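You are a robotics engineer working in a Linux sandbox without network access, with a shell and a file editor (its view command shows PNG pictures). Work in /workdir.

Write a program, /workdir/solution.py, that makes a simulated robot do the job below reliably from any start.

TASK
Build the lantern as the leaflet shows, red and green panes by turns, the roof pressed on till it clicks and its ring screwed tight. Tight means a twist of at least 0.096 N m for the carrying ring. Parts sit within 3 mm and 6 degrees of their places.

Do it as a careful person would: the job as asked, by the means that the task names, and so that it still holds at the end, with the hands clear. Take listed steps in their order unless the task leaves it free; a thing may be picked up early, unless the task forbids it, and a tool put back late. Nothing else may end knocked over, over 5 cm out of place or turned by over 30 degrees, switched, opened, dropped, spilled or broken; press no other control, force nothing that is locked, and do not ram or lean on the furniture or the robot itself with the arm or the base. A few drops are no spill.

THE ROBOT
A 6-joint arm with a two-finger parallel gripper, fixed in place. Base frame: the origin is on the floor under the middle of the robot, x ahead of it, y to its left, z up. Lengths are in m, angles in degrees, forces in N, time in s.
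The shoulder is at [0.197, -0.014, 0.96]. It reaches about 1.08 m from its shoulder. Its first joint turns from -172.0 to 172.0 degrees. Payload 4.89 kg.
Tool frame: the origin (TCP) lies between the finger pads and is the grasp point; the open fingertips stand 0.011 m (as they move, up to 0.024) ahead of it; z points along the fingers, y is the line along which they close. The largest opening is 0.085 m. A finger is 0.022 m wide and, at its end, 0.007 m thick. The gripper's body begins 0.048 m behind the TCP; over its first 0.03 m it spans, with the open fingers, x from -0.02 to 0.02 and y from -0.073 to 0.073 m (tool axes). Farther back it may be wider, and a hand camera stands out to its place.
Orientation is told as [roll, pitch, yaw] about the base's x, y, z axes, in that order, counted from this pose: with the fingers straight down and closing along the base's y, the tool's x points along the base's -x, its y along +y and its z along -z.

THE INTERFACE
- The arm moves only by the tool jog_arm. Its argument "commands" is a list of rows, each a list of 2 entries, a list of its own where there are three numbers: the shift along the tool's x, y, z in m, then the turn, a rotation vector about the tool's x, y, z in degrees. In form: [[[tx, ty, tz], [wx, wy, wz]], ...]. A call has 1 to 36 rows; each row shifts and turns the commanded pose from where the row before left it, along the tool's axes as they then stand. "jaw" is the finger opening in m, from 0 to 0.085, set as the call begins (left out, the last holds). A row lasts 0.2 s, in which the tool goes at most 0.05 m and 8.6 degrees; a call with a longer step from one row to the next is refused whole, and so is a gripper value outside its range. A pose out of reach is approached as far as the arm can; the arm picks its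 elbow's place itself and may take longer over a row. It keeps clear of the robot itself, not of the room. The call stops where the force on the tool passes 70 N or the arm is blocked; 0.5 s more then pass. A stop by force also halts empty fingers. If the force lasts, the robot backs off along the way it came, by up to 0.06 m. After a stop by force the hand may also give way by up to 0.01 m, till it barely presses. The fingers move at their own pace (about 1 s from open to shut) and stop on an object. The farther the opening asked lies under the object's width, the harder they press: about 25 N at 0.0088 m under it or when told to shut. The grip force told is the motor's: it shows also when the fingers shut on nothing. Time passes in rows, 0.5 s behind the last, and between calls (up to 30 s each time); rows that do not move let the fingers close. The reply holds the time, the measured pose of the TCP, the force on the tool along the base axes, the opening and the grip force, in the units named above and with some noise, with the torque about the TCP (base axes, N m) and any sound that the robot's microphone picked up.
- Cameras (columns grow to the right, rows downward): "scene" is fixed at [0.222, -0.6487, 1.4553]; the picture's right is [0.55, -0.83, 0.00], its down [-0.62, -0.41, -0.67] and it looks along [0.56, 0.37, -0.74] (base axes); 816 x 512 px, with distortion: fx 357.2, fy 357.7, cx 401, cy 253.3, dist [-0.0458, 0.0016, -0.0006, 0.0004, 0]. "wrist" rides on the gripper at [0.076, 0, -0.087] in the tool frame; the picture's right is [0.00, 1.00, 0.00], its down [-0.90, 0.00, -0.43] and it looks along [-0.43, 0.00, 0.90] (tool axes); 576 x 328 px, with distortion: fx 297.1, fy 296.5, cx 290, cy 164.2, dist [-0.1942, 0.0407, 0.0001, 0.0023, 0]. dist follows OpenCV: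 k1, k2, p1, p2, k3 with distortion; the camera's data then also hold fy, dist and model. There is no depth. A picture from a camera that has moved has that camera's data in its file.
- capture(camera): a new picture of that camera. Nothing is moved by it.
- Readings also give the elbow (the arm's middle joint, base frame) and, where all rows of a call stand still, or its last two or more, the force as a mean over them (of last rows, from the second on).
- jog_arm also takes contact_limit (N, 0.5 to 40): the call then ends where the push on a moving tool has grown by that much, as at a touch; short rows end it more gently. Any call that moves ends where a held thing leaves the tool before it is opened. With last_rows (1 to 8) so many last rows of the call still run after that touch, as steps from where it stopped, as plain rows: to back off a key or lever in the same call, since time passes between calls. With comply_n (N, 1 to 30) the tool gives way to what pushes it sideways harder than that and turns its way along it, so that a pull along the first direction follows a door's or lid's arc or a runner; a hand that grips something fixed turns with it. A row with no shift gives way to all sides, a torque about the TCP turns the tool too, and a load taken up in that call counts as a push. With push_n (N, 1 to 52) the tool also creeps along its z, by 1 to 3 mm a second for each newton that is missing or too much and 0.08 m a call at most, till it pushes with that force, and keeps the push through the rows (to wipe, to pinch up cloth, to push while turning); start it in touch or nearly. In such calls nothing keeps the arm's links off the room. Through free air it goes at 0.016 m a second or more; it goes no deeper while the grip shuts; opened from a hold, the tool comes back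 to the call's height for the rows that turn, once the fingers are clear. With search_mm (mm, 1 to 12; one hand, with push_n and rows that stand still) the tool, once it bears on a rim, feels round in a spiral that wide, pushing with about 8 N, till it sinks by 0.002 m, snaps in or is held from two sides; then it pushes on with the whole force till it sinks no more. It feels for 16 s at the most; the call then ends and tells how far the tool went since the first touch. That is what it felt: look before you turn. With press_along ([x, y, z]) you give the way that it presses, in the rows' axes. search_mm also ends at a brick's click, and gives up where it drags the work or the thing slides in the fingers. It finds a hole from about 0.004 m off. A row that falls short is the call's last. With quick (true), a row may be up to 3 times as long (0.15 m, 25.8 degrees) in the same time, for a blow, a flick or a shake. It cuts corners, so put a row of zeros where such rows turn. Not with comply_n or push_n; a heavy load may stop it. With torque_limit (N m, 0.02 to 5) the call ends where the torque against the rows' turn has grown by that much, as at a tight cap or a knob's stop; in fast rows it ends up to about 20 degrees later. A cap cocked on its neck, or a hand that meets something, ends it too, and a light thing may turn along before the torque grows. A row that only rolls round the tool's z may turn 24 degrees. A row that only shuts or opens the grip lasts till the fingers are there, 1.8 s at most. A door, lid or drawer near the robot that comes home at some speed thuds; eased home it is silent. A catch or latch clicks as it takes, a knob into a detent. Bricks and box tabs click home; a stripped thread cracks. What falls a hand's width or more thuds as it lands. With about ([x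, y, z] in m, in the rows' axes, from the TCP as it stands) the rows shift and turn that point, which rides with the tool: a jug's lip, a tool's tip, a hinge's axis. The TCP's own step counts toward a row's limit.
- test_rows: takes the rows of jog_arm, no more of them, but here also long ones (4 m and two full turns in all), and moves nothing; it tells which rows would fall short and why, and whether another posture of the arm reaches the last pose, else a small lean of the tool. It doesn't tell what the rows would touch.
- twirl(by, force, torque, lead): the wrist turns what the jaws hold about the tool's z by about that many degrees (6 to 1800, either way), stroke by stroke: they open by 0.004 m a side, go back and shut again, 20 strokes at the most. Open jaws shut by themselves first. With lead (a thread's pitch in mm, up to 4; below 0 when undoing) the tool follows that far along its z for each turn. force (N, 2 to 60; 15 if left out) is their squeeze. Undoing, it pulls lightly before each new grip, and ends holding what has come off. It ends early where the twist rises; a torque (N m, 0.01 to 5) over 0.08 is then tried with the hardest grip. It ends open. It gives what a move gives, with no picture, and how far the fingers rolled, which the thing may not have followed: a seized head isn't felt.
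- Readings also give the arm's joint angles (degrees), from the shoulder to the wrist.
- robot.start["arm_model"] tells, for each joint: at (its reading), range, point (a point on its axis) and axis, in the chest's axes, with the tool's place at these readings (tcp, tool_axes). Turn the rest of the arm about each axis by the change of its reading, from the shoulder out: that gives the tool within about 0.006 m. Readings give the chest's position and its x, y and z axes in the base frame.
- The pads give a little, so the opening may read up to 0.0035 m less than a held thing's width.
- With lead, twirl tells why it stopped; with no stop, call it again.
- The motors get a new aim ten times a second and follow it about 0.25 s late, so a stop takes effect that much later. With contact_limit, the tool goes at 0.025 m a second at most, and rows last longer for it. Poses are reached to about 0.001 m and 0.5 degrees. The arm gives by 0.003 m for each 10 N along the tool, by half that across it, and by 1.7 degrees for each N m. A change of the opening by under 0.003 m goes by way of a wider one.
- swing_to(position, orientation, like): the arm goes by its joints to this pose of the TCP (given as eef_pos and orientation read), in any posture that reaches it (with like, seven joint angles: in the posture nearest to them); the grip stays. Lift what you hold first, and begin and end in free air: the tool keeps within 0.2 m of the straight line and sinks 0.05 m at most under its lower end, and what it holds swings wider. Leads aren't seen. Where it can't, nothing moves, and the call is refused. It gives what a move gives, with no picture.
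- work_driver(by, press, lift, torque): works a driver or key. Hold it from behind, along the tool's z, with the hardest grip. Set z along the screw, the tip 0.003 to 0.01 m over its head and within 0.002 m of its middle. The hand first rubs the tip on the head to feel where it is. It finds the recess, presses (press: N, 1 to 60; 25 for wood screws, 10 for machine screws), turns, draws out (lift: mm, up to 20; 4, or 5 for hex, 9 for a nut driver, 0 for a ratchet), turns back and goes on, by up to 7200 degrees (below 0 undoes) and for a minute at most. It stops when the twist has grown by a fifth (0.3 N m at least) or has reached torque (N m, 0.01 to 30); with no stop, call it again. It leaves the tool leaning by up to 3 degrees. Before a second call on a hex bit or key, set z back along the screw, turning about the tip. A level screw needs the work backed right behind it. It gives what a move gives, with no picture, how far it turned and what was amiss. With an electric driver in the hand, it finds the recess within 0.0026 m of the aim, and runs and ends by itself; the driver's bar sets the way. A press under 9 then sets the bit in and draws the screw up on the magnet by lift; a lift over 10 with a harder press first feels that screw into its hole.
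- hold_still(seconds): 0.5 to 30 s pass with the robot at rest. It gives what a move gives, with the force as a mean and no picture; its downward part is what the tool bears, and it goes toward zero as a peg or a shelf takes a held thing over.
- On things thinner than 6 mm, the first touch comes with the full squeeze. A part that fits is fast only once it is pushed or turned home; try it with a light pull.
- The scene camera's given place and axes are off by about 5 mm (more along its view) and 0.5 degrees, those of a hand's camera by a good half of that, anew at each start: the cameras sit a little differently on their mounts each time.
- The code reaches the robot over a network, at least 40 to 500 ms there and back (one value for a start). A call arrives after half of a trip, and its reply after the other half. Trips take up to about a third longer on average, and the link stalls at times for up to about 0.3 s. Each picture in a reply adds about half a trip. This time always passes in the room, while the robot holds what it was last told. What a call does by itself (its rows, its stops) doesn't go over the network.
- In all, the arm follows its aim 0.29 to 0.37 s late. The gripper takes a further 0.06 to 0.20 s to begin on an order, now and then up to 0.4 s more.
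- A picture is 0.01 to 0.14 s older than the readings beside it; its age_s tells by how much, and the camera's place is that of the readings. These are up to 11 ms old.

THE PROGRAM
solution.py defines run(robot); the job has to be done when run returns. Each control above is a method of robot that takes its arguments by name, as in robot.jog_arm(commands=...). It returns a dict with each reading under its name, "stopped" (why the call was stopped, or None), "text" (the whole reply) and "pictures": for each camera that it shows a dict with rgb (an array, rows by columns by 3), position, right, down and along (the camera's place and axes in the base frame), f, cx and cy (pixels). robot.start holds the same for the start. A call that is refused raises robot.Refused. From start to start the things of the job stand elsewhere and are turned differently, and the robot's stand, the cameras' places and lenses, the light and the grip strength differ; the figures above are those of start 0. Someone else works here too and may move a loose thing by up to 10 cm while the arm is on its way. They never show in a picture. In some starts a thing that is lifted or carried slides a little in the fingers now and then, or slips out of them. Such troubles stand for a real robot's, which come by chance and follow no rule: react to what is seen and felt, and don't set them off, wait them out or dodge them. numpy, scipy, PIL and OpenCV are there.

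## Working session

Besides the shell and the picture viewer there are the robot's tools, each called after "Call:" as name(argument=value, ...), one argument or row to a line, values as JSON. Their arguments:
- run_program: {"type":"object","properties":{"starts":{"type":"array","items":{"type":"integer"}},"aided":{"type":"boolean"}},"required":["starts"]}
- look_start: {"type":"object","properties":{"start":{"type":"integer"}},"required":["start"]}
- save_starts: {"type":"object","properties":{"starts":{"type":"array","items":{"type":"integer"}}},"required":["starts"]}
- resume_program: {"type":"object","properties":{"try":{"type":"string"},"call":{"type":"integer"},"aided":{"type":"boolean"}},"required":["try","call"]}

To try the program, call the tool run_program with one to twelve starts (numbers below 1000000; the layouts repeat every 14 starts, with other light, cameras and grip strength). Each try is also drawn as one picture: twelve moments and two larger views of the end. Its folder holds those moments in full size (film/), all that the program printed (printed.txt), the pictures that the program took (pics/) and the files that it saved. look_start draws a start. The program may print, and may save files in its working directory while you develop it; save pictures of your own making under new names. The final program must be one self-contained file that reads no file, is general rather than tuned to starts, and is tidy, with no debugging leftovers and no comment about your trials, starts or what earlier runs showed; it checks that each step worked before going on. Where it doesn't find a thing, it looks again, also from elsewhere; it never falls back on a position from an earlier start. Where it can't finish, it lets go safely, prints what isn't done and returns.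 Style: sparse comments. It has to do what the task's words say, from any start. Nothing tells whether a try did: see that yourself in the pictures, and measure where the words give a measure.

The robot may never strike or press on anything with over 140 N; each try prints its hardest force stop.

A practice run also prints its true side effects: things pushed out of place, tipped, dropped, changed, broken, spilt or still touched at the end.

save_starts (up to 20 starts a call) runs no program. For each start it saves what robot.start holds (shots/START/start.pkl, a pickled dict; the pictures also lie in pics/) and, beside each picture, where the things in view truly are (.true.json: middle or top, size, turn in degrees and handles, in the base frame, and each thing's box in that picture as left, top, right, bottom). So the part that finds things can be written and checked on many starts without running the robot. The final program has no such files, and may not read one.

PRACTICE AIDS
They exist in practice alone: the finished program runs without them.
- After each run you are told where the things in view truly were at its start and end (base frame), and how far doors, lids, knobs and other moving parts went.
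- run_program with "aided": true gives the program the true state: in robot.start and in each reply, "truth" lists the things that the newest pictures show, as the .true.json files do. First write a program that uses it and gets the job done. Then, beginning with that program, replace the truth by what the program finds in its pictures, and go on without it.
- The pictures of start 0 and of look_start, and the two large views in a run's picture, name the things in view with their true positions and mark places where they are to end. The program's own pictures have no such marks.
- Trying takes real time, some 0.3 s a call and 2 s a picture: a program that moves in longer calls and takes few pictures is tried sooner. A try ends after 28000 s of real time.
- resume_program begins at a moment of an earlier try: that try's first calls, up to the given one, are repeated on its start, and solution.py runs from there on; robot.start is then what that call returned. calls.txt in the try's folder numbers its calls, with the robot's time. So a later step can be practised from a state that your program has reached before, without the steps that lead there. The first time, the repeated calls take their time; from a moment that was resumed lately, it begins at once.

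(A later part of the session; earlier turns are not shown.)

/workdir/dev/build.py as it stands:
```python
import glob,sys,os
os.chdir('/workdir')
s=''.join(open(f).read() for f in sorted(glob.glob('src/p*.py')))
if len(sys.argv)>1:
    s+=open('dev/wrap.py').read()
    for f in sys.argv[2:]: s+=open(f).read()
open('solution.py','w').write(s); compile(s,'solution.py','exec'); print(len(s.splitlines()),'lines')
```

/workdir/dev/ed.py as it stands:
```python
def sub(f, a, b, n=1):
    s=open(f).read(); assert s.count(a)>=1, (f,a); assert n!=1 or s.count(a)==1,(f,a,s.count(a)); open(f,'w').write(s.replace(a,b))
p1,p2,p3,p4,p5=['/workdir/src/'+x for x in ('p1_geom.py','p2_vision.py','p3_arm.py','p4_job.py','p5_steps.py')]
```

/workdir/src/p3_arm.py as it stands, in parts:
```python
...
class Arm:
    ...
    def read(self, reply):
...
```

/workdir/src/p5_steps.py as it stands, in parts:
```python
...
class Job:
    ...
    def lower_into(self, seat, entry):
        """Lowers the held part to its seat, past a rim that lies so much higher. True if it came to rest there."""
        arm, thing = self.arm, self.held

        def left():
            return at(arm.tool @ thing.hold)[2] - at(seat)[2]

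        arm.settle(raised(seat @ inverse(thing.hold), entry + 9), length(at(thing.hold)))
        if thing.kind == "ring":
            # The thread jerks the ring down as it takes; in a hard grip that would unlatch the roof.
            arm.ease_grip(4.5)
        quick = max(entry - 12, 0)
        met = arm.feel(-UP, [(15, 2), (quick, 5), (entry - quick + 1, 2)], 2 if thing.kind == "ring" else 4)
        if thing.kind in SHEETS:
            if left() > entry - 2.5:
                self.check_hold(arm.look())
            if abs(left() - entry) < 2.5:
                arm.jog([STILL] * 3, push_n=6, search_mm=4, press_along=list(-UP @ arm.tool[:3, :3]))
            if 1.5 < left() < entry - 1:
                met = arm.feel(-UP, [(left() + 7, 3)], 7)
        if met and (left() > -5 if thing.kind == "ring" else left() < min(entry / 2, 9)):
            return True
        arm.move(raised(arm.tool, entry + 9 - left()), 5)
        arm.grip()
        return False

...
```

```bash
cd /workdir && for d in runs/030_*; do echo "$d printed=[$(cat $d/printed.txt | head -3)] twist=$(grep mean_twist $d/log.txt | tail -1 | awk '{print $NF}') slips=$(grep -c 'left the tool' $d/log.txt) finds=$(grep -c '>find' $d/log.txt) noin=$(grep -c 'lower_into.*False' $d/log.txt) miss=$(grep -c 'close_on.*False' $d/log.txt) unseen=$(grep -c '!sight' $d/log.txt) mb=$(grep -c '>measure_base' $d/log.txt)"; done
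```

```text
runs/030_start112 printed=[] twist=0.16 slips=0 finds=1 noin=0 miss=0 unseen=1 mb=1
runs/030_start113 printed=[] twist=0.17 slips=0 finds=0 noin=0 miss=0 unseen=0 mb=2
runs/030_start114 printed=[] twist=0.19 slips=0 finds=1 noin=0 miss=1 unseen=1 mb=1
runs/030_start115 printed=[] twist=0.16 slips=0 finds=0 noin=0 miss=0 unseen=0 mb=1
runs/030_start116 printed=[] twist=0.16 slips=1 finds=2 noin=0 miss=2 unseen=1 mb=1
runs/030_start117 printed=[] twist=0.17 slips=0 finds=0 noin=0 miss=0 unseen=0 mb=1
runs/030_start118 printed=[] twist=0.17 slips=0 finds=0 noin=1 miss=0 unseen=0 mb=2
runs/030_start119 printed=[] twist=0.15 slips=0 finds=0 noin=1 miss=0 unseen=0 mb=3
runs/030_start120 printed=[] twist=0.16 slips=2 finds=2 noin=0 miss=1 unseen=0 mb=1
runs/030_start121 printed=[] twist=0.17 slips=0 finds=0 noin=0 miss=0 unseen=0 mb=2
runs/030_start122 printed=[] twist=0.16 slips=1 finds=1 noin=1 miss=1 unseen=1 mb=2
runs/030_start123 printed=[] twist=0.15 slips=0 finds=0 noin=0 miss=0 unseen=0 mb=1
```

```bash
cd /workdir && ls runs/030_start112/film | head -30; cat dev/sh.sh; for r in 114 116 118 119 120 122; do echo == $r; grep -n -E 'close_on.*False|lower_into.*False|left the tool|!sight|>find|Bench.rest| rest |>install' runs/030_start$r/log.txt | awk '/>install/{last=$0; next} {if(last){print substr(last,1,60); last=""}; print substr($0,1,190)}'; done
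```

```text
00_0s.png
01_29s.png
02_54s.png
03_86s.png
04_125s.png
05_164s.png
06_208s.png
07_265s.png
08_328s.png
09_449s.png
10_558s.png
11_658s.png
#!/bin/bash
f=/workdir/runs/$1/log.txt
flt() { grep -v -E "\*\* +\{'hardest|as much as was asked \{'hardest" $f; }
if [ "$2" = "" ]; then flt | grep -E "\*\*|!|END|>seek|>drag|>set_down|Trace|Error|File|Stopped|>install|rest |locate|DROP|SKIP|close_on.*False|lower_into  -> False|TRUTH.*tilt ([1-9][0-9]|[3-9])" | grep -v -E "!take|!install|!deliver|!grip|!close_on|!lower|!set_down|'snap'|slipped out|Lost it isn't where it stood$^" | sed -E 's/ t0\.[0-9]>/>/g; s/>install ([a-z]*).*/>\1/; s/ +/ /g; s/stopped in row//; s/locate.*-> /locate /; s/rest .*None/rest/; s/close_on.*->/close_on/; s/\.[0-9]+ #/ #/; s/; the fingers.*//' | cut -c1-130 | awk '{ if ($3 ~ /^>(cup|tea|red|green|band|roof|ring)$/) printf "%s@%d ", $3, $1; else printf "\n%s\n", $0 }' | grep -v '^$' | head -${N:-30}
else flt | awk -v a=$2 -v b=${3:-1e9} '$1>=a && $1<=b' | grep -v -E ">sight|sight  ->" | sed 's/ t0\.[0-9]>/>/g; s/sight_sheet .*-> (/sheet (/; s/settle .*None/settle/; s/feel .*->/feel/; s/locate.*-> /locate /; s/rest .*None/rest/; s/  */ /g' | cut -c1-150 | head -${N:-45}; fi
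== 114
31:  31.9 #18  !sight Lost it isn't where it stood
34:  31.9 #18  >find tea@<837.8 -387.6 732.0 y0.0 t0.0>
40:  54.0 #26   rest tea@<837.8 -387.6 732.0 y0.0 t0.0>,<896.6 -382.1 739.5 y-5.8 t0.0> -> None tea@<896.6 -382.1 740.0 y-5.8 t0.0> mid[ 896.57 -382.09  756.99]
91: 157.1 #77  close_on (<756.2 -337.1 839.9 y-3.5 t0.0>,34,17,True) -> False 
== 116
133: 153.9 #88 >install red,<-26.8 46.5 18.0 y-150.0 t0.0>,(
145: 166.8 #96   ** stopped in row 7: the held thing left the tool {} <845.6 -35.2 941.6 y-45.8 t0.4> w0.2
149: 168.3 #97   >find red@<845.8 -35.9 875.7 y-225.8 t0.5>
155: 185.9 #105    rest red@<845.8 -35.9 875.7 y-225.8 t0.5>,<814.0 -54.8 799.5 y-46.2 t44.9> -> None red@<844.6 -23.5 757.3 y-226.2 t44.9> mid[829.28 -39.14 779.24]
161: 208.1 #110   close_on (<830.0 -38.6 789.2 y44.7 t5.1>,71.00,53.00,False) -> True 
435: 591.3 #335 >install ring,<0.0 0.0 172.4 y0.0 t0.0>,..,1
455: 609.0 #345   !sight Lost it isn't where it stood
458: 609.0 #345   >find ring@<430.8 -673.6 739.8 y-203.0 t0.0>
464: 631.1 #353    rest ring@<430.8 -673.6 739.8 y-203.0 t0.0>,<442.4 -695.5 751.1 y-62.9 t80.1> -> None ring@<442.4 -695.5 750.4 y-62.9 t80.1> mid[ 420.51 -704.61  746.27]
470: 652.3 #360   close_on (<406.2 -713.5 763.9 y-137.5 t50.1>,53.00,35.00,False) -> True 
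== 118
39:  43.6 #26 >install cup,<0.0 0.0 18.0 y0.0 t0.0>,[ 90 150
79: 103.2 #62   lower_into  -> False 
== 119
66:  86.2 #43 >install tea,<0.0 0.0 61.0 y0.0 t0.0>,[ 90 150
106: 158.9 #81   lower_into  -> False 
== 120
159: 226.7 #127 >install green,<26.8 46.5 18.0 y-210.0 t0.0>
171: 243.6 #137   ** stopped in row 8: the held thing left the tool {} <775.3 -192.0 942.0 y-43.4 t0.3> w0.1
175: 245.1 #138   >find green@<775.4 -192.1 875.9 y-223.4 t0.4>
181: 264.6 #146    rest green@<775.4 -192.1 875.9 y-223.4 t0.4>,<770.9 -177.4 747.5 y-225.5 t0.0> -> None green@<770.9 -177.4 747.7 y-225.5 t0.0> mid[ 770.91 -177.44  778.66]
339: 536.4 #294 >install band,<-26.8 -46.5 80.0 y-30.0 t0.0>
351: 553.2 #303   ** stopped in row 11: the held thing left the tool {'heard': 'thud'} <506.9 -485.1 908.4 y-41.6 t0.4> w0.1
355: 554.9 #304   >find band@<506.9 -485.2 873.7 y-221.6 t0.2>
361: 576.5 #312    rest band@<506.9 -485.2 873.7 y-221.6 t0.2>,<447.5 -498.9 760.1 y-45.0 t90.0> -> None band@<447.5 -498.9 757.2 y-45.0 t90.0> mid[ 437.56 -508.79  757.16]
371: 605.2 #325   close_on (<430.0 -516.3 778.1 y45.0 t40.0>,71.00,53.00,False) -> True 
== 122
370: 509.4 #296 >install roof,<0.0 0.0 102.0 y0.0 t0.0>,[  0
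394: 535.9 #312   lower_into  -> False 
431: 592.4 #340 >install ring,<0.0 0.0 172.4 y0.0 t0.0>,..,1
443: 609.7 #349   ** stopped in row 8: the held thing left the tool {} <420.4 -659.3 976.5 y-92.5 t0.1> w0.0
451: 613.3 #352   !sight Lost it isn't where it stood
454: 613.3 #352   >find ring@<421.6 -659.1 739.2 y87.5 t0.0>
495: 754.6 #417    rest ring@<421.6 -659.1 739.2 y87.5 t0.0>,<434.7 -640.3 750.1 y-8.8 t78.7> -> None ring@<434.7 -640.3 750.8 y-8.8 t78.7> mid[ 435.75 -616.69  746.11]
501: 772.1 #424   close_on (<437.0 -598.4 761.8 y87.1 t55.0>,53.00,35.00,False) -> True 
```

```bash
cd /workdir && N=40 dev/sh.sh 030_start116 585 660; echo; N=50 dev/sh.sh 030_start118 43 175
```

```text
 585.0 #331 settle miss[-0.32 -0.13 0.6 ]
 587.7 #332 ** stopped in row 11: the force on the tool changed by as much as was asked {'heard': 'snap'} <807.4 -345.4 918.5 y-61.4> w25.7
 589.0 #333 feel True <807.4 -345.3 918.5 y-61.4> F[ 1.2 -1.2 -3.7]
 589.0 #333 lower_into -> True 
 589.0 #333 deliver -> True 
 589.0 #333 >press_roof 
 590.2 #334 let_go -> None F[ 0.05 0.09 -0.29]
 591.3 #335 >install ring,<0.0 0.0 172.4 y0.0>,..,175.50
 591.3 #335 >grip ring@<429.4 -672.7 739.8 y-202.9>
 596.0 #337 snap 53
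 596.0 #337 refine <430.8 -673.6 739.8 y-203.0> [0.97] d<-1.6 0.2 0.0 y-0.1>
 597.6 #338 settle miss[-0.1 0.1 0.23]
 599.9 #339 feel False <431.0 -673.9 780.2 y-23.0> F[-1.9 -0.7 -0.1]
 599.9 #339 settle miss[-0.2 0.2 -0.47]
 601.8 #340 grip -> 6.10 
 601.8 #340 close_on (<430.8 -673.6 779.7 y-23.0>,30,6,True) -> True 
 603.2 #341 >deliver <0.0 0.0 172.4 y0.0>,..,3.10
 605.5 #342 ** {'heard': 'thud'} <429.4 -672.9 981.8 y-22.5> w0.4
 605.5 #342 !deliver Lost it slipped out of the fingers
 605.5 #342 >recover ring@<430.8 -673.6 739.8 y-203.0>,[ 806.8 -346.16 912.19]
 606.9 #343 let_go -> None F[0.22 0.08 0.1 ]
 606.9 #343 >grip ring@<430.8 -673.6 739.8 y-203.0>
 609.0 #345 snap 54
 609.0 #345 refine <430.8 -673.6 739.8 y-203.0> [0.] d<0.0 0.0 0.0 y0.0>
 609.0 #345 !sight Lost it isn't where it stood
 609.0 #345 !grip Lost it isn't where it stood
 609.0 #345 >recover ring@<430.8 -673.6 739.8 y-203.0>,[ 806.8 -346.16 912.19]
 609.0 #345 >find ring@<430.8 -673.6 739.8 y-203.0>
 617.0 #347 snap 55
 621.5 #349 snap 56
 626.5 #351 snap 57
 631.1 #353 snap 58
 631.1 #353 locate (0.41,<442.4 -695.5 751.1 y-62.9 t80.1>) 
 631.1 #353 rest ring@<442.4 -695.5 750.4 y-62.9 t80.1> mid[ 420.51 -704.61 746.27]
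 631.1 #353 >grip ring@<442.4 -695.5 750.4 y-62.9 t80.1>
 647.1 #357 settle miss[-0.46 0.02 -0.09]
 649.4 #358 feel False <406.0 -712.9 763.7 y-137.4 t50.2> F[ 0.1 0.2 -0.2]
 650.5 #359 settle miss[-0.09 0.52 -0.52]
 652.3 #360 grip -> 35.30 
 652.3 #360 close_on (<406.2 -713.5 763.9 y-137.5 t50.1>,53.00,35.00,False) -> True 

 43.6 #26 snap 12
 43.6 #26 refine <762.5 -296.3 740.0 y22.0> [0.91 0.97 0.96 0.95 0.79] d<-2.5 1.9 2.6 y0.2>
 43.6 #26 refine <618.0 -558.1 740.0 y53.4> [0.86 0.64 0.86 0.52 0.35 0.55 0.96 0.79] d<0.7 3.6 0.0 y0.2>
 43.6 #26 refine <979.4 -286.8 740.0 y0.0> [0. 0.67 0.68 0. 0.67 0.74 0.76 0. ] d<-4.4 2.3 0.0 y0.0>
 43.6 #26 refine <379.5 -591.4 740.0 y32.5> [0.86 0.82 0.61 0. 0. 0. 0. 0. ] d<-0.0 2.8 0.0 y0.9>
 43.6 #26 refine <965.7 -180.9 740.0 y0.0> [0. 1. 0.8 0.5 1. 1. 1. 0. ] d<-4.4 1.6 0.0 y0.0>
 43.6 #26 refine <879.1 -68.9 740.0 y-225.1> [0. 0.58 0.86 0.31 0.67 0.56 0.28 0. ] d<3.4 2.3 0.0 y-0.1>
 43.6 #26 refine <496.0 -452.8 740.0 y-225.0> [0.81 0.79 0.79 0.44 0. 0. 0. 0. ] d<3.1 -0.8 0.0 y0.1>
 43.6 #26 >install cup,<0.0 0.0 18.0 y0.0>,[ 90 150 210 270 330 390],28.00
 43.6 #26 >grip cup@<979.4 -286.8 740.0 y0.0>
 50.1 #28 snap 13
 50.1 #28 refine <981.3 -288.5 740.0 y0.0> [0.84] d<1.9 -1.7 0.0 y0.0>
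 55.2 #32 settle miss[ 0.37 0.97 -0.92]
 57.5 #33 feel False <979.4 -288.4 794.8 y-17.5 t12.0> F[ 0.1 0. -0.8]
 57.5 #33 settle miss[ 0.24 0.54 -0.34]
 59.4 #34 grip -> 43.90 
 59.4 #34 close_on (<979.6 -287.9 794.5 y-17.3 t12.0>,62,43.60,True) -> True 
 60.9 #35 >set_down 
 60.9 #35 resting_place cup@<981.3 -288.5 740.0 y-17.3>,[] -> <729.6 -447.1 740.0 y-33.7> 
 66.0 #36 settle miss[ 0.19 0.12 -1.19]
 70.6 #38 feel True <728.3 -445.6 794.4 y-33.9 t11.9> F[-0.2 -0.4 -0.1]
 71.9 #39 let_go -> None F[-0.04 -0.18 0.06]
 73.6 #40 >grip cup@<729.6 -447.1 740.0 y-33.7>
 76.1 #42 snap 14
 76.1 #42 refine <729.6 -446.9 740.0 y-33.7> [0.85] d<-0.1 0.1 0.0 y0.0>
 80.1 #45 settle miss[ 0.35 0.19 -0.05]
 82.4 #46 feel False <728.3 -446.6 793.6 y-33.5> F[-0.4 0.1 0.4]
 84.6 #48 settle miss[ 0.05 0.19 -0.45]
 86.5 #49 grip -> 43.70 
 86.5 #49 close_on (<729.6 -446.9 794.6 y-33.7>,62,43.60,True) -> True 
 88.0 #50 >deliver <0.0 0.0 18.0 y0.0>,[ 90 150 210 270 330 390],10.00
 89.7 #52 snap 15
 89.7 #52 refine <728.9 -447.6 874.2 y-33.5> [0.87] d<-0.7 -0.5 0.4 y0.0>
 89.7 #52 refine <728.9 -447.6 874.1 y-33.5> [0.87] d<-0.7 -0.5 4.3 y0.0>
 89.7 #52 refine <728.9 -447.6 874.1 y-33.5> [0.87] d<-0.7 -0.5 8.3 y0.0>
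 89.7 #52 refine <729.9 -447.9 863.1 y-33.5> [0.08] d<0.3 -0.2 1.3 y0.0>
 89.7 #52 refine <729.6 -447.8 858.0 y-33.5> [0.05] d<-0.0 -0.2 0.2 y0.0>
 93.2 #54 snap 16
 93.2 #54 refine <762.4 -296.4 740.0 y22.0> [0.84] d<-0.2 -0.0 0.0 y0.0>
 93.2 #54 base_stayed -> True 
 93.2 #54 >lower_into <762.5 -296.3 758.0 y-8.0>,10.00
 96.4 #57 settle miss[ 0.17 -0.06 -0.3 ]
 100.8 #60 feel True <762.8 -297.1 823.8 y-8.2> F[ 0. 1.1 -0.6]
 103.2 #62 grip -> 43.70 
 103.2 #62 lower_into -> False 
 103.2 #62 deliver -> False 
 103.2 #62 >set_down 
 103.2 #62 resting_place cup@<729.6 -446.9 740.0 y-33.7>,[] -> <729.6 -447.1 740.0 y-33.7> 
 110.5 #66 settle miss[-0.15 0.16 -0.7 ]
 115.0 #68 feel True <728.3 -447.5 795.3 y-33.8> F[ 1.1 -0.1 -0.4]
```

```bash
cd /workdir && N=50 dev/sh.sh 030_start119 86 200; echo; N=60 dev/sh.sh 030_start122 505 595
```

```text
 86.2 #43 >install tea,<0.0 0.0 61.0 y0.0>,[ 90 150 210 270 330 390],68.20
 86.2 #43 >grip tea@<1018.0 -276.2 739.8 y0.0>
 90.6 #45 snap 16
 90.6 #45 refine <1018.7 -277.7 739.8 y0.0> [1.] d<0.7 -1.5 0.0 y0.0>
 94.4 #47 settle miss[0.14 0.17 0.84]
 97.0 #48 feel False <1012.4 -275.9 769.2 y-16.2 t21.0> F[ 0.3 -0.1 -0.4]
 97.0 #48 settle miss[ 0.32 -0.01 0.3 ]
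 99.2 #49 grip -> 37.90 
 99.2 #49 close_on (<1012.7 -276.0 769.5 y-16.1 t21.0>,56,38.10,True) -> True 
 101.1 #50 >set_down 
 101.1 #50 resting_place tea@<1018.7 -277.7 739.8 y-16.1>,[] -> <765.6 -399.4 739.8 y0.5> 
 109.2 #53 settle miss[ 0.3 -0.01 0.02]
 114.3 #55 feel True <759.8 -399.1 769.7 y0.6 t20.9> F[-0.1 -0.1 1.2]
 116.2 #56 let_go -> None F[-0.26 -0.03 0.23]
 118.2 #57 >grip tea@<765.6 -399.4 739.8 y0.5>
 122.5 #59 snap 17
 122.5 #59 refine <765.8 -399.7 739.8 y0.5> [0.92] d<0.1 -0.4 0.0 y0.0>
 129.2 #63 settle miss[-0.56 0.26 0.56]
 131.8 #64 feel False <766.2 -399.8 770.5 y-29.5> F[ 0.1 -1.1 0.9]
 131.8 #64 settle miss[-0.46 0.06 0.16]
 134.0 #65 grip -> 37.70 
 134.0 #65 close_on (<765.8 -399.7 770.7 y-29.5>,56,38.10,True) -> True 
 135.9 #66 >deliver <0.0 0.0 61.0 y0.0>,[ 90 150 210 270 330 390],7.20
 137.9 #68 snap 18
 137.9 #68 refine <766.6 -399.9 875.8 y-29.5> [0.39] d<0.2 0.0 0.4 y0.0>
 137.9 #68 refine <767.1 -400.2 874.8 y-29.5> [0.42] d<0.8 0.1 3.4 y0.0>
 137.9 #68 refine <766.4 -399.9 867.4 y-29.5> [0.] d<0.0 0.0 -0.0 y0.0>
 137.9 #68 refine <766.4 -399.9 863.4 y-29.5> [0.] d<-0.0 0.0 0.0 y0.0>
 137.9 #68 refine <766.4 -399.9 859.4 y-29.5> [0.] d<0.0 0.0 0.0 y0.0>
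 141.2 #70 snap 19
 141.2 #70 refine <763.5 -259.5 739.8 y41.2> [0.85] d<-0.2 0.2 0.0 y-0.0>
 141.2 #70 base_stayed -> True 
 141.2 #70 >lower_into <763.8 -259.5 800.8 y-48.7>,7.20
 151.6 #77 settle miss[-0.37 -0.65 -0.4 ]
 155.7 #79 feel True <763.9 -259.6 835.5 y-48.6> F[1.6 0. 0.9]
 158.9 #81 grip -> 37.70 
 158.9 #81 lower_into -> False 
 158.9 #81 deliver -> False 
 158.9 #81 >set_down 
 158.9 #81 resting_place tea@<765.8 -399.7 739.8 y-29.5>,[] -> <765.6 -399.4 739.8 y-29.5> 
 164.2 #83 settle miss[-0.57 0.02 -0.6 ]
 168.8 #85 feel True <765.6 -400.8 774.8 y-29.8> F[0.8 0.3 1.4]
 170.7 #86 let_go -> None F[-0.07 0.3 0.12]
 172.7 #87 >measure_base 
 178.3 #89 snap 20
 183.9 #91 snap 21
 189.6 #93 snap 22
 189.6 #93 refine <763.6 -259.5 739.8 y41.1> [0.85 0.96 0.74] d<-0.1 0.1 0.0 y-0.2>
 189.6 #93 >grip tea@<765.6 -399.4 739.8 y-29.5>
 196.1 #95 snap 23

 506.8 #294 feel True <646.6 -289.5 853.4 y49.9> F[-0.2 -0.2 0.9]
 506.8 #294 lower_into -> True 
 506.8 #294 deliver -> True 
 508.2 #295 let_go -> None F[-0.21 -0.13 -0.05]
 509.4 #296 >install roof,<0.0 0.0 102.0 y0.0>,[ 0 60 120 180 240 300],110.00
 509.4 #296 >grip roof@<598.4 -535.9 739.2 y47.3>
 513.6 #298 snap 45
 513.6 #298 refine <598.7 -536.1 739.2 y47.3> [1.] d<0.1 -0.3 0.0 y0.0>
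 516.5 #300 settle miss[ 0.02 -0.49 -0.23]
 518.8 #301 feel False <598.3 -536.6 815.3 y-44.7> F[-0.6 0. -0.3]
 518.8 #301 settle miss[ 0.32 0.51 -0.03]
 520.6 #302 grip -> 25.50 
 520.6 #302 close_on (<598.7 -536.1 815.3 y-44.8>,44,25.50,True) -> True 
 522.2 #303 >deliver <0.0 0.0 102.0 y0.0>,[ 0 60 120 180 240 300],8.00
 523.9 #305 snap 46
 523.9 #305 refine <597.3 -537.6 874.8 y47.3> [0.9] d<0.4 -0.3 0.8 y0.0>
 523.9 #305 refine <597.3 -537.6 874.8 y47.3> [0.9] d<0.4 -0.3 4.8 y0.0>
 523.9 #305 refine <597.3 -537.6 868.8 y47.3> [0.52] d<0.4 -0.4 2.8 y0.0>
 523.9 #305 refine <597.4 -537.7 862.7 y47.3> [0.47] d<0.4 -0.5 0.6 y0.0>
 523.9 #305 refine <597.4 -537.7 857.8 y47.3> [0.46] d<0.4 -0.5 -0.2 y0.0>
 527.4 #306 >lower_into <606.2 -254.6 841.2 y80.0>,8.00
 529.5 #308 settle miss[-0.15 -0.39 0.6 ]
 531.9 #309 ** stopped in row 9: the force on the tool changed by as much as was asked {'heard': 'snap'} <605.4 -254.7 921.4 y-11.8> w25.5
 533.1 #310 feel True <605.4 -254.7 921.4 y-11.8> F[-0.7 0.1 -0.1]
 534.5 #311 ** {'heard': 'pop'} <605.5 -254.7 934.3 y-11.8> w25.5
 535.9 #312 grip -> 25.50 
 535.9 #312 lower_into -> False 
 535.9 #312 deliver -> False 
 535.9 #312 >set_down 
 535.9 #312 resting_place roof@<598.7 -536.1 739.2 y47.3>,[] -> <597.9 -531.3 739.2 y47.4> 
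 541.4 #314 settle miss[ 0.61 0.15 -0.4 ]
 545.0 #316 feel True <598.1 -530.9 819.5 y-44.7> F[-0.2 -0.1 -2.2]
 546.6 #317 let_go -> None F[ 0.09 0.12 -0.17]
 548.3 #318 >measure_base 
 553.1 #320 snap 47
 558.2 #322 snap 48
 563.2 #324 snap 49
 563.2 #324 refine <606.1 -254.7 739.2 y19.8> [0.68 0.89 0.7 ] d<-0.1 -0.1 0.0 y-0.1>
 563.2 #324 >grip roof@<597.9 -531.3 739.2 y47.4>
 569.3 #326 snap 50
 569.3 #326 refine <598.3 -530.4 739.2 y48.5> [0.98] d<1.0 0.3 0.0 y1.2>
 572.2 #328 settle miss[ 0.25 -0.52 -0.53]
 574.6 #329 feel False <598.1 -530.5 815.1 y-43.5> F[ 0. 0.2 -1. ]
 574.6 #329 settle miss[0.27 0.05 0.17]
 576.5 #330 grip -> 25.60 
 576.5 #330 close_on (<598.3 -530.4 815.3 y-43.5>,44,25.50,True) -> True 
 578.1 #331 >deliver <0.0 0.0 102.0 y0.0>,[ 0 60 120 180 240 300],8.00
 579.9 #333 snap 51
 579.9 #333 refine <599.3 -529.8 873.3 y48.5> [0.89] d<0.4 -0.5 0.7 y0.0>
 579.9 #333 refine <599.3 -529.8 873.2 y48.5> [0.89] d<0.4 -0.5 4.7 y0.0>
 579.9 #333 refine <599.4 -529.8 867.6 y48.5> [0.53] d<0.4 -0.6 3.0 y0.0>
 579.9 #333 refine <599.4 -529.8 861.5 y48.5> [0.47] d<0.4 -0.6 0.9 y0.0>
 579.9 #333 refine <599.4 -529.9 855.8 y48.5> [0.46] d<0.4 -0.7 -0.7 y0.0>
 583.8 #334 >lower_into <606.1 -254.7 841.2 y79.8>,8.00
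 585.9 #336 settle miss[-0.39 -0.12 -0.1 ]
 588.8 #337 ** stopped in row 12: the force on the tool changed by as much as was asked {'heard': 'snap'} <605.4 -254.6 917.1 y-12.2> w25.6
 589.9 #338 feel True <605.4 -254.6 917.1 y-12.2> F[0.4 0. 0.2]
 589.9 #338 lower_into -> True 
 589.9 #338 deliver -> True 
 589.9 #338 >press_roof 
```

```bash
cd /workdir && python3 - <<'E'
exec(open('dev/ed.py').read())
sub(p5,'''        if met and (left() > -5 if thing.kind == "ring" else left() < min(entry / 2, 9)):
            return True
''','''        if thing.kind == "ring":
            seated = left() > -5
        else:
            seated = left() < min(entry / 2, 9) or (thing.kind == "roof" and arm.latched)
        if met and seated:
            return True
''')
E
sed -i 's/^SEED = .*/SEED = 3/' dev/x_drop.py && python3 dev/build.py dev dev/x_drop.py
```

```text
1836 lines
```

Call:
run_program(
  starts=[0,1,2,3,4,5,6,7,8,9,10,11],
  aided=true,
)

```text
start 0: the program ran to its end; ended at 1331 s after 666 calls; force stops 0; side effects: none; picture: runs/031_start0/film.png
truly, at the start (base frame, m): lantern base middle [0.681, -0.349, 0.795], turned -113.0 degrees; red glass pane middle [0.841, -0.035, 0.779], turned -45.0 degrees; red glass pane middle [0.813, -0.064, 0.779], turned -45.0 degrees; green glass pane middle [0.785, -0.092, 0.779], turned -45.0 degrees; red glass pane middle [0.757, -0.12, 0.779], turned -45.0 degrees; green glass pane middle [0.728, -0.148, 0.779], turned -45.0 degrees; green glass pane middle [0.7, -0.177, 0.779], turned -45.0 degrees; pierced band middle [0.46, -0.417, 0.762], turned -45.0 degrees; pierced band middle [0.431, -0.445, 0.762], turned -45.0 degrees; pierced band middle [0.403, -0.474, 0.762], turned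 -45.0 degrees; pierced band middle [0.375, -0.502, 0.762], turned -45.0 degrees; pierced band middle [0.346, -0.53, 0.762], turned -45.0 degrees; pierced band middle [0.318, -0.559, 0.762], turned -45.0 degrees; candle cup middle [0.898, -0.125, 0.765], turned -2.0 degrees; tea light middle [0.859, -0.205, 0.748], turned -41.0 degrees; lantern roof middle [0.6, -0.54, 0.777], turned 127.0 degrees
truly, at the end (base frame, m): lantern base middle [0.68, -0.348, 0.795], turned -112.0 degrees; red glass pane middle [0.66, -0.398, 0.789], turned 158.0 degrees; green glass pane middle [0.627, -0.355, 0.789], turned -82.0 degrees; pierced band middle [0.627, -0.356, 0.834], turned -82.0 degrees; pierced band middle [0.66, -0.398, 0.834], turned -22.0 degrees; lantern roof middle [0.68, -0.348, 0.879], turned 128.0 degrees; carrying ring middle [0.68, -0.348, 0.933], turned 143.0 degrees

start 1: the program ran to its end; ended at 2000 s after 969 calls; force stops 0; side effects: none; picture: runs/031_start1/film.png
truly, at the start (base frame, m): lantern base middle [0.838, -0.272, 0.795], turned -133.0 degrees; red glass pane middle [0.983, 0.035, 0.779], turned -45.0 degrees; red glass pane middle [0.955, 0.007, 0.779], turned -45.0 degrees; green glass pane middle [0.926, -0.021, 0.779], turned -45.0 degrees; red glass pane middle [0.898, -0.05, 0.779], turned -45.0 degrees; green glass pane middle [0.87, -0.078, 0.779], turned -45.0 degrees; green glass pane middle [0.841, -0.106, 0.779], turned -45.0 degrees; pierced band middle [0.601, -0.346, 0.762], turned -45.0 degrees; pierced band middle [0.573, -0.375, 0.762], turned -45.0 degrees; pierced band middle [0.544, -0.403, 0.762], turned -45.0 degrees; pierced band middle [0.516, -0.431, 0.762], turned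 -45.0 degrees; pierced band middle [0.488, -0.46, 0.762], turned -45.0 degrees; pierced band middle [0.46, -0.488, 0.762], turned -45.0 degrees; candle cup middle [1.008, -0.034, 0.765], turned 44.0 degrees; tea light middle [1.064, -0.084, 0.748], turned -134.0 degrees; lantern roof middle [0.722, -0.455, 0.777], turned 28.0 degrees
truly, at the end (base frame, m): lantern base middle [0.844, -0.264, 0.795], turned -121.0 degrees; red glass pane middle [0.79, -0.264, 0.789], turned -91.0 degrees; red glass pane middle [0.872, -0.218, 0.789], turned -31.0 degrees; green glass pane middle [0.818, -0.217, 0.789], turned 29.0 degrees; pierced band middle [0.79, -0.263, 0.834], turned -91.0 degrees; pierced band middle [0.818, -0.217, 0.834], turned 29.0 degrees; lantern roof middle [0.844, -0.264, 0.879], turned 56.0 degrees; carrying ring middle [0.844, -0.264, 0.933], turned -27.0 degrees

start 2: the program ran to its end; ended at 1601 s after 763 calls; force stops 0; side effects: none; picture: runs/031_start2/film.png
truly, at the start (base frame, m): lantern base middle [0.99, -0.31, 0.795], turned 56.0 degrees; red glass pane middle [0.983, -0.035, 0.779], turned -45.0 degrees; red glass pane middle [0.955, -0.064, 0.779], turned -45.0 degrees; green glass pane middle [0.926, -0.092, 0.779], turned -45.0 degrees; red glass pane middle [0.898, -0.12, 0.779], turned -45.0 degrees; green glass pane middle [0.87, -0.149, 0.779], turned -45.0 degrees; green glass pane middle [0.841, -0.177, 0.779], turned -45.0 degrees; pierced band middle [0.601, -0.417, 0.762], turned -45.0 degrees; pierced band middle [0.573, -0.445, 0.762], turned -45.0 degrees; pierced band middle [0.544, -0.474, 0.762], turned -45.0 degrees; pierced band middle [0.516, -0.502, 0.762], turned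 -45.0 degrees; pierced band middle [0.488, -0.53, 0.762], turned -45.0 degrees; pierced band middle [0.46, -0.559, 0.762], turned -45.0 degrees; candle cup middle [0.83, -0.519, 0.765], turned 117.0 degrees; tea light middle [0.833, -0.386, 0.748], turned -167.0 degrees; lantern roof middle [0.66, -0.639, 0.777], turned 98.0 degrees
truly, at the end (base frame, m): lantern base middle [0.802, -0.328, 0.795], turned 21.0 degrees; red glass pane middle [0.76, -0.294, 0.789], turned 51.0 degrees; green glass pane middle [0.891, -0.19, 0.753], turned -68.0 degrees; green glass pane middle [0.811, -0.275, 0.789], turned -9.0 degrees; pierced band middle [0.76, -0.294, 0.834], turned 51.0 degrees; pierced band middle [0.81, -0.275, 0.834], turned 171.0 degrees; pierced band middle [0.46, -0.559, 0.762], turned -45.0 degrees; lantern roof middle [0.802, -0.328, 0.879], turned 81.0 degrees; carrying ring middle [0.801, -0.328, 0.933], turned 156.0 degrees

start 3: the program ran to its end; ended at 4135 s after 1460 calls; force stops 0; side effects: none; picture: runs/031_start3/film.png
truly, at the start (base frame, m): lantern base middle [0.867, -0.318, 0.795], turned 122.0 degrees; red glass pane middle [1.018, 0.0, 0.779], turned -45.0 degrees; red glass pane middle [0.99, -0.028, 0.779], turned -45.0 degrees; green glass pane middle [0.962, -0.057, 0.779], turned -45.0 degrees; red glass pane middle [0.933, -0.085, 0.779], turned -45.0 degrees; green glass pane middle [0.905, -0.113, 0.779], turned -45.0 degrees; green glass pane middle [0.877, -0.141, 0.779], turned -45.0 degrees; pierced band middle [0.636, -0.382, 0.762], turned -45.0 degrees; pierced band middle [0.608, -0.41, 0.762], turned -45.0 degrees; pierced band middle [0.58, -0.438, 0.762], turned -45.0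 degrees; pierced band middle [0.552, -0.467, 0.762], turned -45.0 degrees; pierced band middle [0.523, -0.495, 0.762], turned -45.0 degrees; pierced band middle [0.495, -0.523, 0.762], turned -45.0 degrees; candle cup middle [1.119, -0.122, 0.765], turned 23.0 degrees; tea light middle [0.976, -0.178, 0.748], turned 123.0 degrees; lantern roof middle [0.729, -0.568, 0.777], turned -129.0 degrees
truly, at the end (base frame, m): lantern base middle [0.828, -0.283, 0.795], turned 63.0 degrees; red glass pane middle [0.91, -0.107, 0.786], turned -45.0 degrees; green glass pane middle [0.775, -0.286, 0.789], turned -87.0 degrees; green glass pane middle [0.903, -0.115, 0.779], turned -45.0 degrees; pierced band middle [0.636, -0.382, 0.762], turned -45.0 degrees; pierced band middle [0.775, -0.287, 0.834], turned 93.0 degrees; pierced band middle [0.63, -0.407, 0.771], turned -27.0 degrees; candle cup middle [0.828, -0.284, 0.783], turned 83.0 degrees; lantern roof middle [0.828, -0.283, 0.879], turned -116.0 degrees; carrying ring middle [0.829, -0.283, 0.933], turned -19.0 degrees

start 4: the program ran to its end; ended at 3403 s after 1032 calls; force stops 0; side effects: none; picture: runs/031_start4/film.png
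truly, at the start (base frame, m): lantern base middle [0.834, -0.338, 0.795], turned 50.0 degrees; red glass pane middle [0.877, 0.0, 0.779], turned -45.0 degrees; red glass pane middle [0.849, -0.028, 0.779], turned -45.0 degrees; green glass pane middle [0.82, -0.057, 0.779], turned -45.0 degrees; red glass pane middle [0.792, -0.085, 0.779], turned -45.0 degrees; green glass pane middle [0.764, -0.113, 0.779], turned -45.0 degrees; green glass pane middle [0.735, -0.141, 0.779], turned -45.0 degrees; pierced band middle [0.495, -0.382, 0.762], turned -45.0 degrees; pierced band middle [0.467, -0.41, 0.762], turned -45.0 degrees; pierced band middle [0.438, -0.438, 0.762], turned -45.0 degrees; pierced band middle [0.41, -0.467, 0.762], turned -45.0 degrees; pierced band middle [0.382, -0.495, 0.762], turned -45.0 degrees; pierced band middle [0.354, -0.523, 0.762], turned -45.0 degrees; candle cup middle [0.909, -0.077, 0.765], turned 53.0 degrees; tea light middle [0.508, -0.242, 0.748], turned -136.0 degrees; lantern roof middle [0.582, -0.639, 0.777], turned -68.0 degrees
truly, at the end (base frame, m): lantern base middle [0.808, -0.345, 0.795], turned 41.0 degrees; red glass pane middle [0.879, 0.002, 0.779], turned -45.0 degrees; red glass pane middle [0.881, -0.007, 0.783], turned -135.0 degrees; red glass pane middle [0.849, -0.311, 0.789], turned -50.0 degrees; green glass pane middle [0.768, -0.381, 0.789], turned -50.0 degrees; green glass pane middle [0.798, -0.293, 0.789], turned 10.0 degrees; pierced band middle [0.799, -0.292, 0.834], turned 11.0 degrees; pierced band middle [0.382, -0.495, 0.762], turned -45.0 degrees; pierced band middle [0.354, -0.523, 0.762], turned -45.0 degrees; lantern roof middle [0.808, -0.345, 0.879], turned -79.0 degrees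; carrying ring middle [0.808, -0.345, 0.933], turned -24.0 degrees; leaflet middle [1.017, -0.566, 0.873], turned -135.0 degrees

start 5: the program ran to its end; ended at 2201 s after 999 calls; force stops 0; side effects: none; picture: runs/031_start5/film.png
truly, at the start (base frame, m): lantern base middle [0.874, -0.329, 0.795], turned 91.0 degrees; red glass pane middle [1.018, 0.071, 0.779], turned -45.0 degrees; red glass pane middle [0.99, 0.042, 0.779], turned -45.0 degrees; green glass pane middle [0.962, 0.014, 0.779], turned -45.0 degrees; red glass pane middle [0.933, -0.014, 0.779], turned -45.0 degrees; green glass pane middle [0.905, -0.042, 0.779], turned -45.0 degrees; green glass pane middle [0.877, -0.071, 0.779], turned -45.0 degrees; pierced band middle [0.636, -0.311, 0.762], turned -45.0 degrees; pierced band middle [0.608, -0.339, 0.762], turned -45.0 degrees; pierced band middle [0.58, -0.368, 0.762], turned -45.0 degrees; pierced band middle [0.552, -0.396, 0.762], turned -45.0 degrees; pierced band middle [0.523, -0.424, 0.762], turned -45.0 degrees; pierced band middle [0.495, -0.453, 0.762], turned -45.0 degrees; candle cup middle [0.796, -0.196, 0.765], turned -33.0 degrees; tea light middle [0.972, -0.116, 0.748], turned -51.0 degrees; lantern roof middle [0.735, -0.478, 0.777], turned 23.0 degrees
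truly, at the end (base frame, m): lantern base middle [0.813, -0.324, 0.795], turned 70.0 degrees; red glass pane middle [0.778, -0.283, 0.789], turned 40.0 degrees; green glass pane middle [0.761, -0.333, 0.789], turned 100.0 degrees; green glass pane middle [0.831, -0.273, 0.789], turned -20.0 degrees; pierced band middle [0.761, -0.332, 0.834], turned -80.0 degrees; pierced band middle [0.779, -0.283, 0.834], turned 40.0 degrees; pierced band middle [0.832, -0.274, 0.834], turned -20.0 degrees; lantern roof middle [0.813, -0.324, 0.879], turned 10.0 degrees; carrying ring middle [0.814, -0.324, 0.933], turned -30.0 degrees; leaflet middle [1.105, -0.521, 0.873], turned -133.0 degrees

start 6: the program ran to its end; ended at 2882 s after 1365 calls; force stops 0; side effects: none; picture: runs/031_start6/film.png
truly, at the start (base frame, m): lantern base middle [0.763, -0.296, 0.795], turned -38.0 degrees; red glass pane middle [0.948, 0.0, 0.779], turned -45.0 degrees; red glass pane middle [0.919, -0.028, 0.779], turned -45.0 degrees; green glass pane middle [0.891, -0.057, 0.779], turned -45.0 degrees; red glass pane middle [0.863, -0.085, 0.779], turned -45.0 degrees; green glass pane middle [0.834, -0.113, 0.779], turned -45.0 degrees; green glass pane middle [0.806, -0.141, 0.779], turned -45.0 degrees; pierced band middle [0.566, -0.382, 0.762], turned -45.0 degrees; pierced band middle [0.537, -0.41, 0.762], turned -45.0 degrees; pierced band middle [0.509, -0.438, 0.762], turned -45.0 degrees; pierced band middle [0.481, -0.467, 0.762], turned -45.0 degrees; pierced band middle [0.453, -0.495, 0.762], turned -45.0 degrees; pierced band middle [0.424, -0.523, 0.762], turned -45.0 degrees; candle cup middle [0.981, -0.288, 0.765], turned -101.0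 degrees; tea light middle [0.967, -0.182, 0.748], turned 154.0 degrees; lantern roof middle [0.618, -0.559, 0.777], turned 113.0 degrees
truly, at the end (base frame, m): lantern base middle [0.766, -0.321, 0.795], turned -68.0 degrees; red glass pane middle [0.746, -0.272, 0.789], turned 22.0 degrees; green glass pane middle [0.818, -0.2, 0.752], turned 51.0 degrees; green glass pane middle [0.713, -0.314, 0.789], turned -98.0 degrees; green glass pane middle [0.798, -0.278, 0.789], turned -37.0 degrees; pierced band middle [0.745, -0.272, 0.834], turned 22.0 degrees; pierced band middle [0.713, -0.314, 0.834], turned -98.0 degrees; pierced band middle [0.424, -0.523, 0.762], turned -45.0 degrees; lantern roof middle [0.766, -0.321, 0.879], turned 113.0 degrees; carrying ring middle [0.765, -0.321, 0.933], turned 146.0 degrees; leaflet middle [0.968, -0.578, 0.873], turned -130.0 degrees

start 7: the program ran to its end; ended at 1805 s after 860 calls; force stops 0; side effects: none; picture: runs/031_start7/film.png
truly, at the start (base frame, m): lantern base middle [0.764, -0.259, 0.795], turned -139.0 degrees; red glass pane middle [0.983, 0.035, 0.779], turned -45.0 degrees; red glass pane middle [0.955, 0.007, 0.779], turned -45.0 degrees; green glass pane middle [0.926, -0.021, 0.779], turned -45.0 degrees; red glass pane middle [0.898, -0.05, 0.779], turned -45.0 degrees; green glass pane middle [0.87, -0.078, 0.779], turned -45.0 degrees; green glass pane middle [0.841, -0.106, 0.779], turned -45.0 degrees; pierced band middle [0.601, -0.346, 0.762], turned -45.0 degrees; pierced band middle [0.573, -0.375, 0.762], turned -45.0 degrees; pierced band middle [0.544, -0.403, 0.762], turned -45.0 degrees; pierced band middle [0.516, -0.431, 0.762], turned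 -45.0 degrees; pierced band middle [0.488, -0.46, 0.762], turned -45.0 degrees; pierced band middle [0.46, -0.488, 0.762], turned -45.0 degrees; candle cup middle [0.92, -0.24, 0.765], turned -16.0 degrees; tea light middle [1.018, -0.277, 0.748], turned -19.0 degrees; lantern roof middle [0.726, -0.53, 0.777], turned 107.0 degrees
truly, at the end (base frame, m): lantern base middle [0.764, -0.259, 0.795], turned -139.0 degrees; red glass pane middle [0.713, -0.242, 0.789], turned -109.0 degrees; green glass pane middle [0.754, -0.207, 0.789], turned 11.0 degrees; pierced band middle [0.712, -0.242, 0.834], turned -109.0 degrees; pierced band middle [0.753, -0.207, 0.834], turned -169.0 degrees; lantern roof middle [0.764, -0.259, 0.879], turned 101.0 degrees; carrying ring middle [0.763, -0.259, 0.933], turned 160.0 degrees

start 8: the program ran to its end; ended at 1553 s after 700 calls; force stops 0; side effects: none; picture: runs/031_start8/film.png
truly, at the start (base frame, m): lantern base middle [0.758, -0.332, 0.795], turned -63.0 degrees; red glass pane middle [0.912, -0.035, 0.779], turned -45.0 degrees; red glass pane middle [0.884, -0.064, 0.779], turned -45.0 degrees; green glass pane middle [0.856, -0.092, 0.779], turned -45.0 degrees; red glass pane middle [0.827, -0.12, 0.779], turned -45.0 degrees; green glass pane middle [0.799, -0.148, 0.779], turned -45.0 degrees; green glass pane middle [0.771, -0.177, 0.779], turned -45.0 degrees; pierced band middle [0.53, -0.417, 0.762], turned -45.0 degrees; pierced band middle [0.502, -0.445, 0.762], turned -45.0 degrees; pierced band middle [0.474, -0.474, 0.762], turned -45.0 degrees; pierced band middle [0.445, -0.502, 0.762], turned -45.0 degrees; pierced band middle [0.417, -0.53, 0.762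], turned -45.0 degrees; pierced band middle [0.389, -0.559, 0.762], turned -45.0 degrees; candle cup middle [0.914, -0.24, 0.765], turned 131.0 degrees; tea light middle [0.682, -0.23, 0.748], turned 138.0 degrees; lantern roof middle [0.65, -0.507, 0.777], turned -71.0 degrees
truly, at the end (base frame, m): lantern base middle [0.758, -0.332, 0.795], turned -63.0 degrees; red glass pane middle [0.734, -0.284, 0.789], turned 27.0 degrees; green glass pane middle [0.704, -0.329, 0.789], turned 87.0 degrees; green glass pane middle [0.787, -0.287, 0.789], turned -33.0 degrees; pierced band middle [0.733, -0.284, 0.834], turned 27.0 degrees; pierced band middle [0.704, -0.328, 0.834], turned -93.0 degrees; lantern roof middle [0.758, -0.332, 0.879], turned -63.0 degrees; carrying ring middle [0.758, -0.332, 0.933], turned 148.0 degrees; leaflet middle [0.91, -0.632, 0.873], turned -140.0 degrees

start 9: the program ran to its end; ended at 3016 s after 1004 calls; force stops 0; side effects: none; picture: runs/031_start9/film.png
truly, at the start (base frame, m): lantern base middle [0.748, -0.218, 0.795], turned 151.0 degrees; red glass pane middle [1.018, 0.071, 0.779], turned -45.0 degrees; red glass pane middle [0.99, 0.042, 0.779], turned -45.0 degrees; green glass pane middle [0.962, 0.014, 0.779], turned -45.0 degrees; red glass pane middle [0.933, -0.014, 0.779], turned -45.0 degrees; green glass pane middle [0.905, -0.042, 0.779], turned -45.0 degrees; green glass pane middle [0.877, -0.071, 0.779], turned -45.0 degrees; pierced band middle [0.636, -0.311, 0.762], turned -45.0 degrees; pierced band middle [0.608, -0.339, 0.762], turned -45.0 degrees; pierced band middle [0.58, -0.368, 0.762], turned -45.0 degrees; pierced band middle [0.552, -0.396, 0.762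], turned -45.0 degrees; pierced band middle [0.523, -0.424, 0.762], turned -45.0 degrees; pierced band middle [0.495, -0.453, 0.762], turned -45.0 degrees; candle cup middle [0.896, -0.425, 0.765], turned -104.0 degrees; tea light middle [0.911, -0.247, 0.748], turned 19.0 degrees; lantern roof middle [0.711, -0.488, 0.777], turned -150.0 degrees
truly, at the end (base frame, m): lantern base middle [0.748, -0.218, 0.795], turned 150.0 degrees; green glass pane middle [0.701, -0.244, 0.789], turned 120.0 degrees; red glass pane middle [0.884, -0.069, 0.788], turned -33.0 degrees; green glass pane middle [0.875, -0.073, 0.779], turned -45.0 degrees; pierced band middle [0.636, -0.311, 0.762], turned -45.0 degrees; pierced band middle [0.608, -0.339, 0.762], turned -45.0 degrees; pierced band middle [0.701, -0.243, 0.834], turned -61.0 degrees; lantern roof middle [0.748, -0.218, 0.879], turned -150.0 degrees; carrying ring middle [0.748, -0.218, 0.933], turned -31.0 degrees

start 10: the program ran to its end; ended at 1550 s after 788 calls; force stops 0; side effects: none; picture: runs/031_start10/film.png
truly, at the start (base frame, m): lantern base middle [0.618, -0.238, 0.795], turned -33.0 degrees; red glass pane middle [0.841, -0.035, 0.779], turned -45.0 degrees; red glass pane middle [0.813, -0.064, 0.779], turned -45.0 degrees; green glass pane middle [0.785, -0.092, 0.779], turned -45.0 degrees; red glass pane middle [0.757, -0.12, 0.779], turned -45.0 degrees; green glass pane middle [0.728, -0.148, 0.779], turned -45.0 degrees; green glass pane middle [0.7, -0.177, 0.779], turned -45.0 degrees; pierced band middle [0.46, -0.417, 0.762], turned -45.0 degrees; pierced band middle [0.431, -0.445, 0.762], turned -45.0 degrees; pierced band middle [0.403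, -0.474, 0.762], turned -45.0 degrees; pierced band middle [0.375, -0.502, 0.762], turned -45.0 degrees; pierced band middle [0.346, -0.53, 0.762], turned -45.0 degrees; pierced band middle [0.318, -0.559, 0.762], turned -45.0 degrees; candle cup middle [0.883, -0.182, 0.765], turned 113.0 degrees; tea light middle [0.802, 0.014, 0.748], turned -141.0 degrees; lantern roof middle [0.598, -0.537, 0.777], turned 167.0 degrees
truly, at the end (base frame, m): lantern base middle [0.604, -0.257, 0.795], turned -42.0 degrees; red glass pane middle [0.564, -0.221, 0.789], turned 48.0 degrees; green glass pane middle [0.615, -0.204, 0.789], turned -12.0 degrees; pierced band middle [0.614, -0.204, 0.834], turned 168.0 degrees; pierced band middle [0.563, -0.221, 0.834], turned 48.0 degrees; lantern roof middle [0.604, -0.257, 0.879], turned -162.0 degrees; carrying ring middle [0.604, -0.257, 0.933], turned -42.0 degrees

start 11: the program ran to its end; ended at 1721 s after 780 calls; force stops 0; side effects: none; picture: runs/031_start11/film.png
truly, at the start (base frame, m): lantern base middle [0.807, -0.208, 0.795], turned 92.0 degrees; red glass pane middle [0.912, 0.106, 0.779], turned -45.0 degrees; red glass pane middle [0.884, 0.078, 0.779], turned -45.0 degrees; green glass pane middle [0.856, 0.049, 0.779], turned -45.0 degrees; red glass pane middle [0.827, 0.021, 0.779], turned -45.0 degrees; green glass pane middle [0.799, -0.007, 0.779], turned -45.0 degrees; green glass pane middle [0.771, -0.035, 0.779], turned -45.0 degrees; pierced band middle [0.53, -0.276, 0.762], turned -45.0 degrees; pierced band middle [0.502, -0.304, 0.762], turned -45.0 degrees; pierced band middle [0.474, -0.332, 0.762], turned -45.0 degrees; pierced band middle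 [0.445, -0.361, 0.762], turned -45.0 degrees; pierced band middle [0.417, -0.389, 0.762], turned -45.0 degrees; pierced band middle [0.389, -0.417, 0.762], turned -45.0 degrees; candle cup middle [0.659, -0.392, 0.765], turned -144.0 degrees; tea light middle [1.037, 0.06, 0.748], turned 75.0 degrees; lantern roof middle [0.634, -0.598, 0.777], turned 60.0 degrees
truly, at the end (base frame, m): lantern base middle [0.806, -0.208, 0.795], turned 93.0 degrees; red glass pane middle [0.759, -0.184, 0.789], turned -117.0 degrees; green glass pane middle [0.761, -0.237, 0.789], turned -57.0 degrees; green glass pane middle [0.803, -0.154, 0.789], turned 3.0 degrees; pierced band middle [0.758, -0.183, 0.834], turned 63.0 degrees; pierced band middle [0.803, -0.154, 0.834], turned 3.0 degrees; lantern roof middle [0.806, -0.208, 0.879], turned 93.0 degrees; carrying ring middle [0.806, -0.208, 0.933], turned 156.0 degrees; leaflet middle [0.966, -0.384, 0.873], turned -132.0 degrees
```

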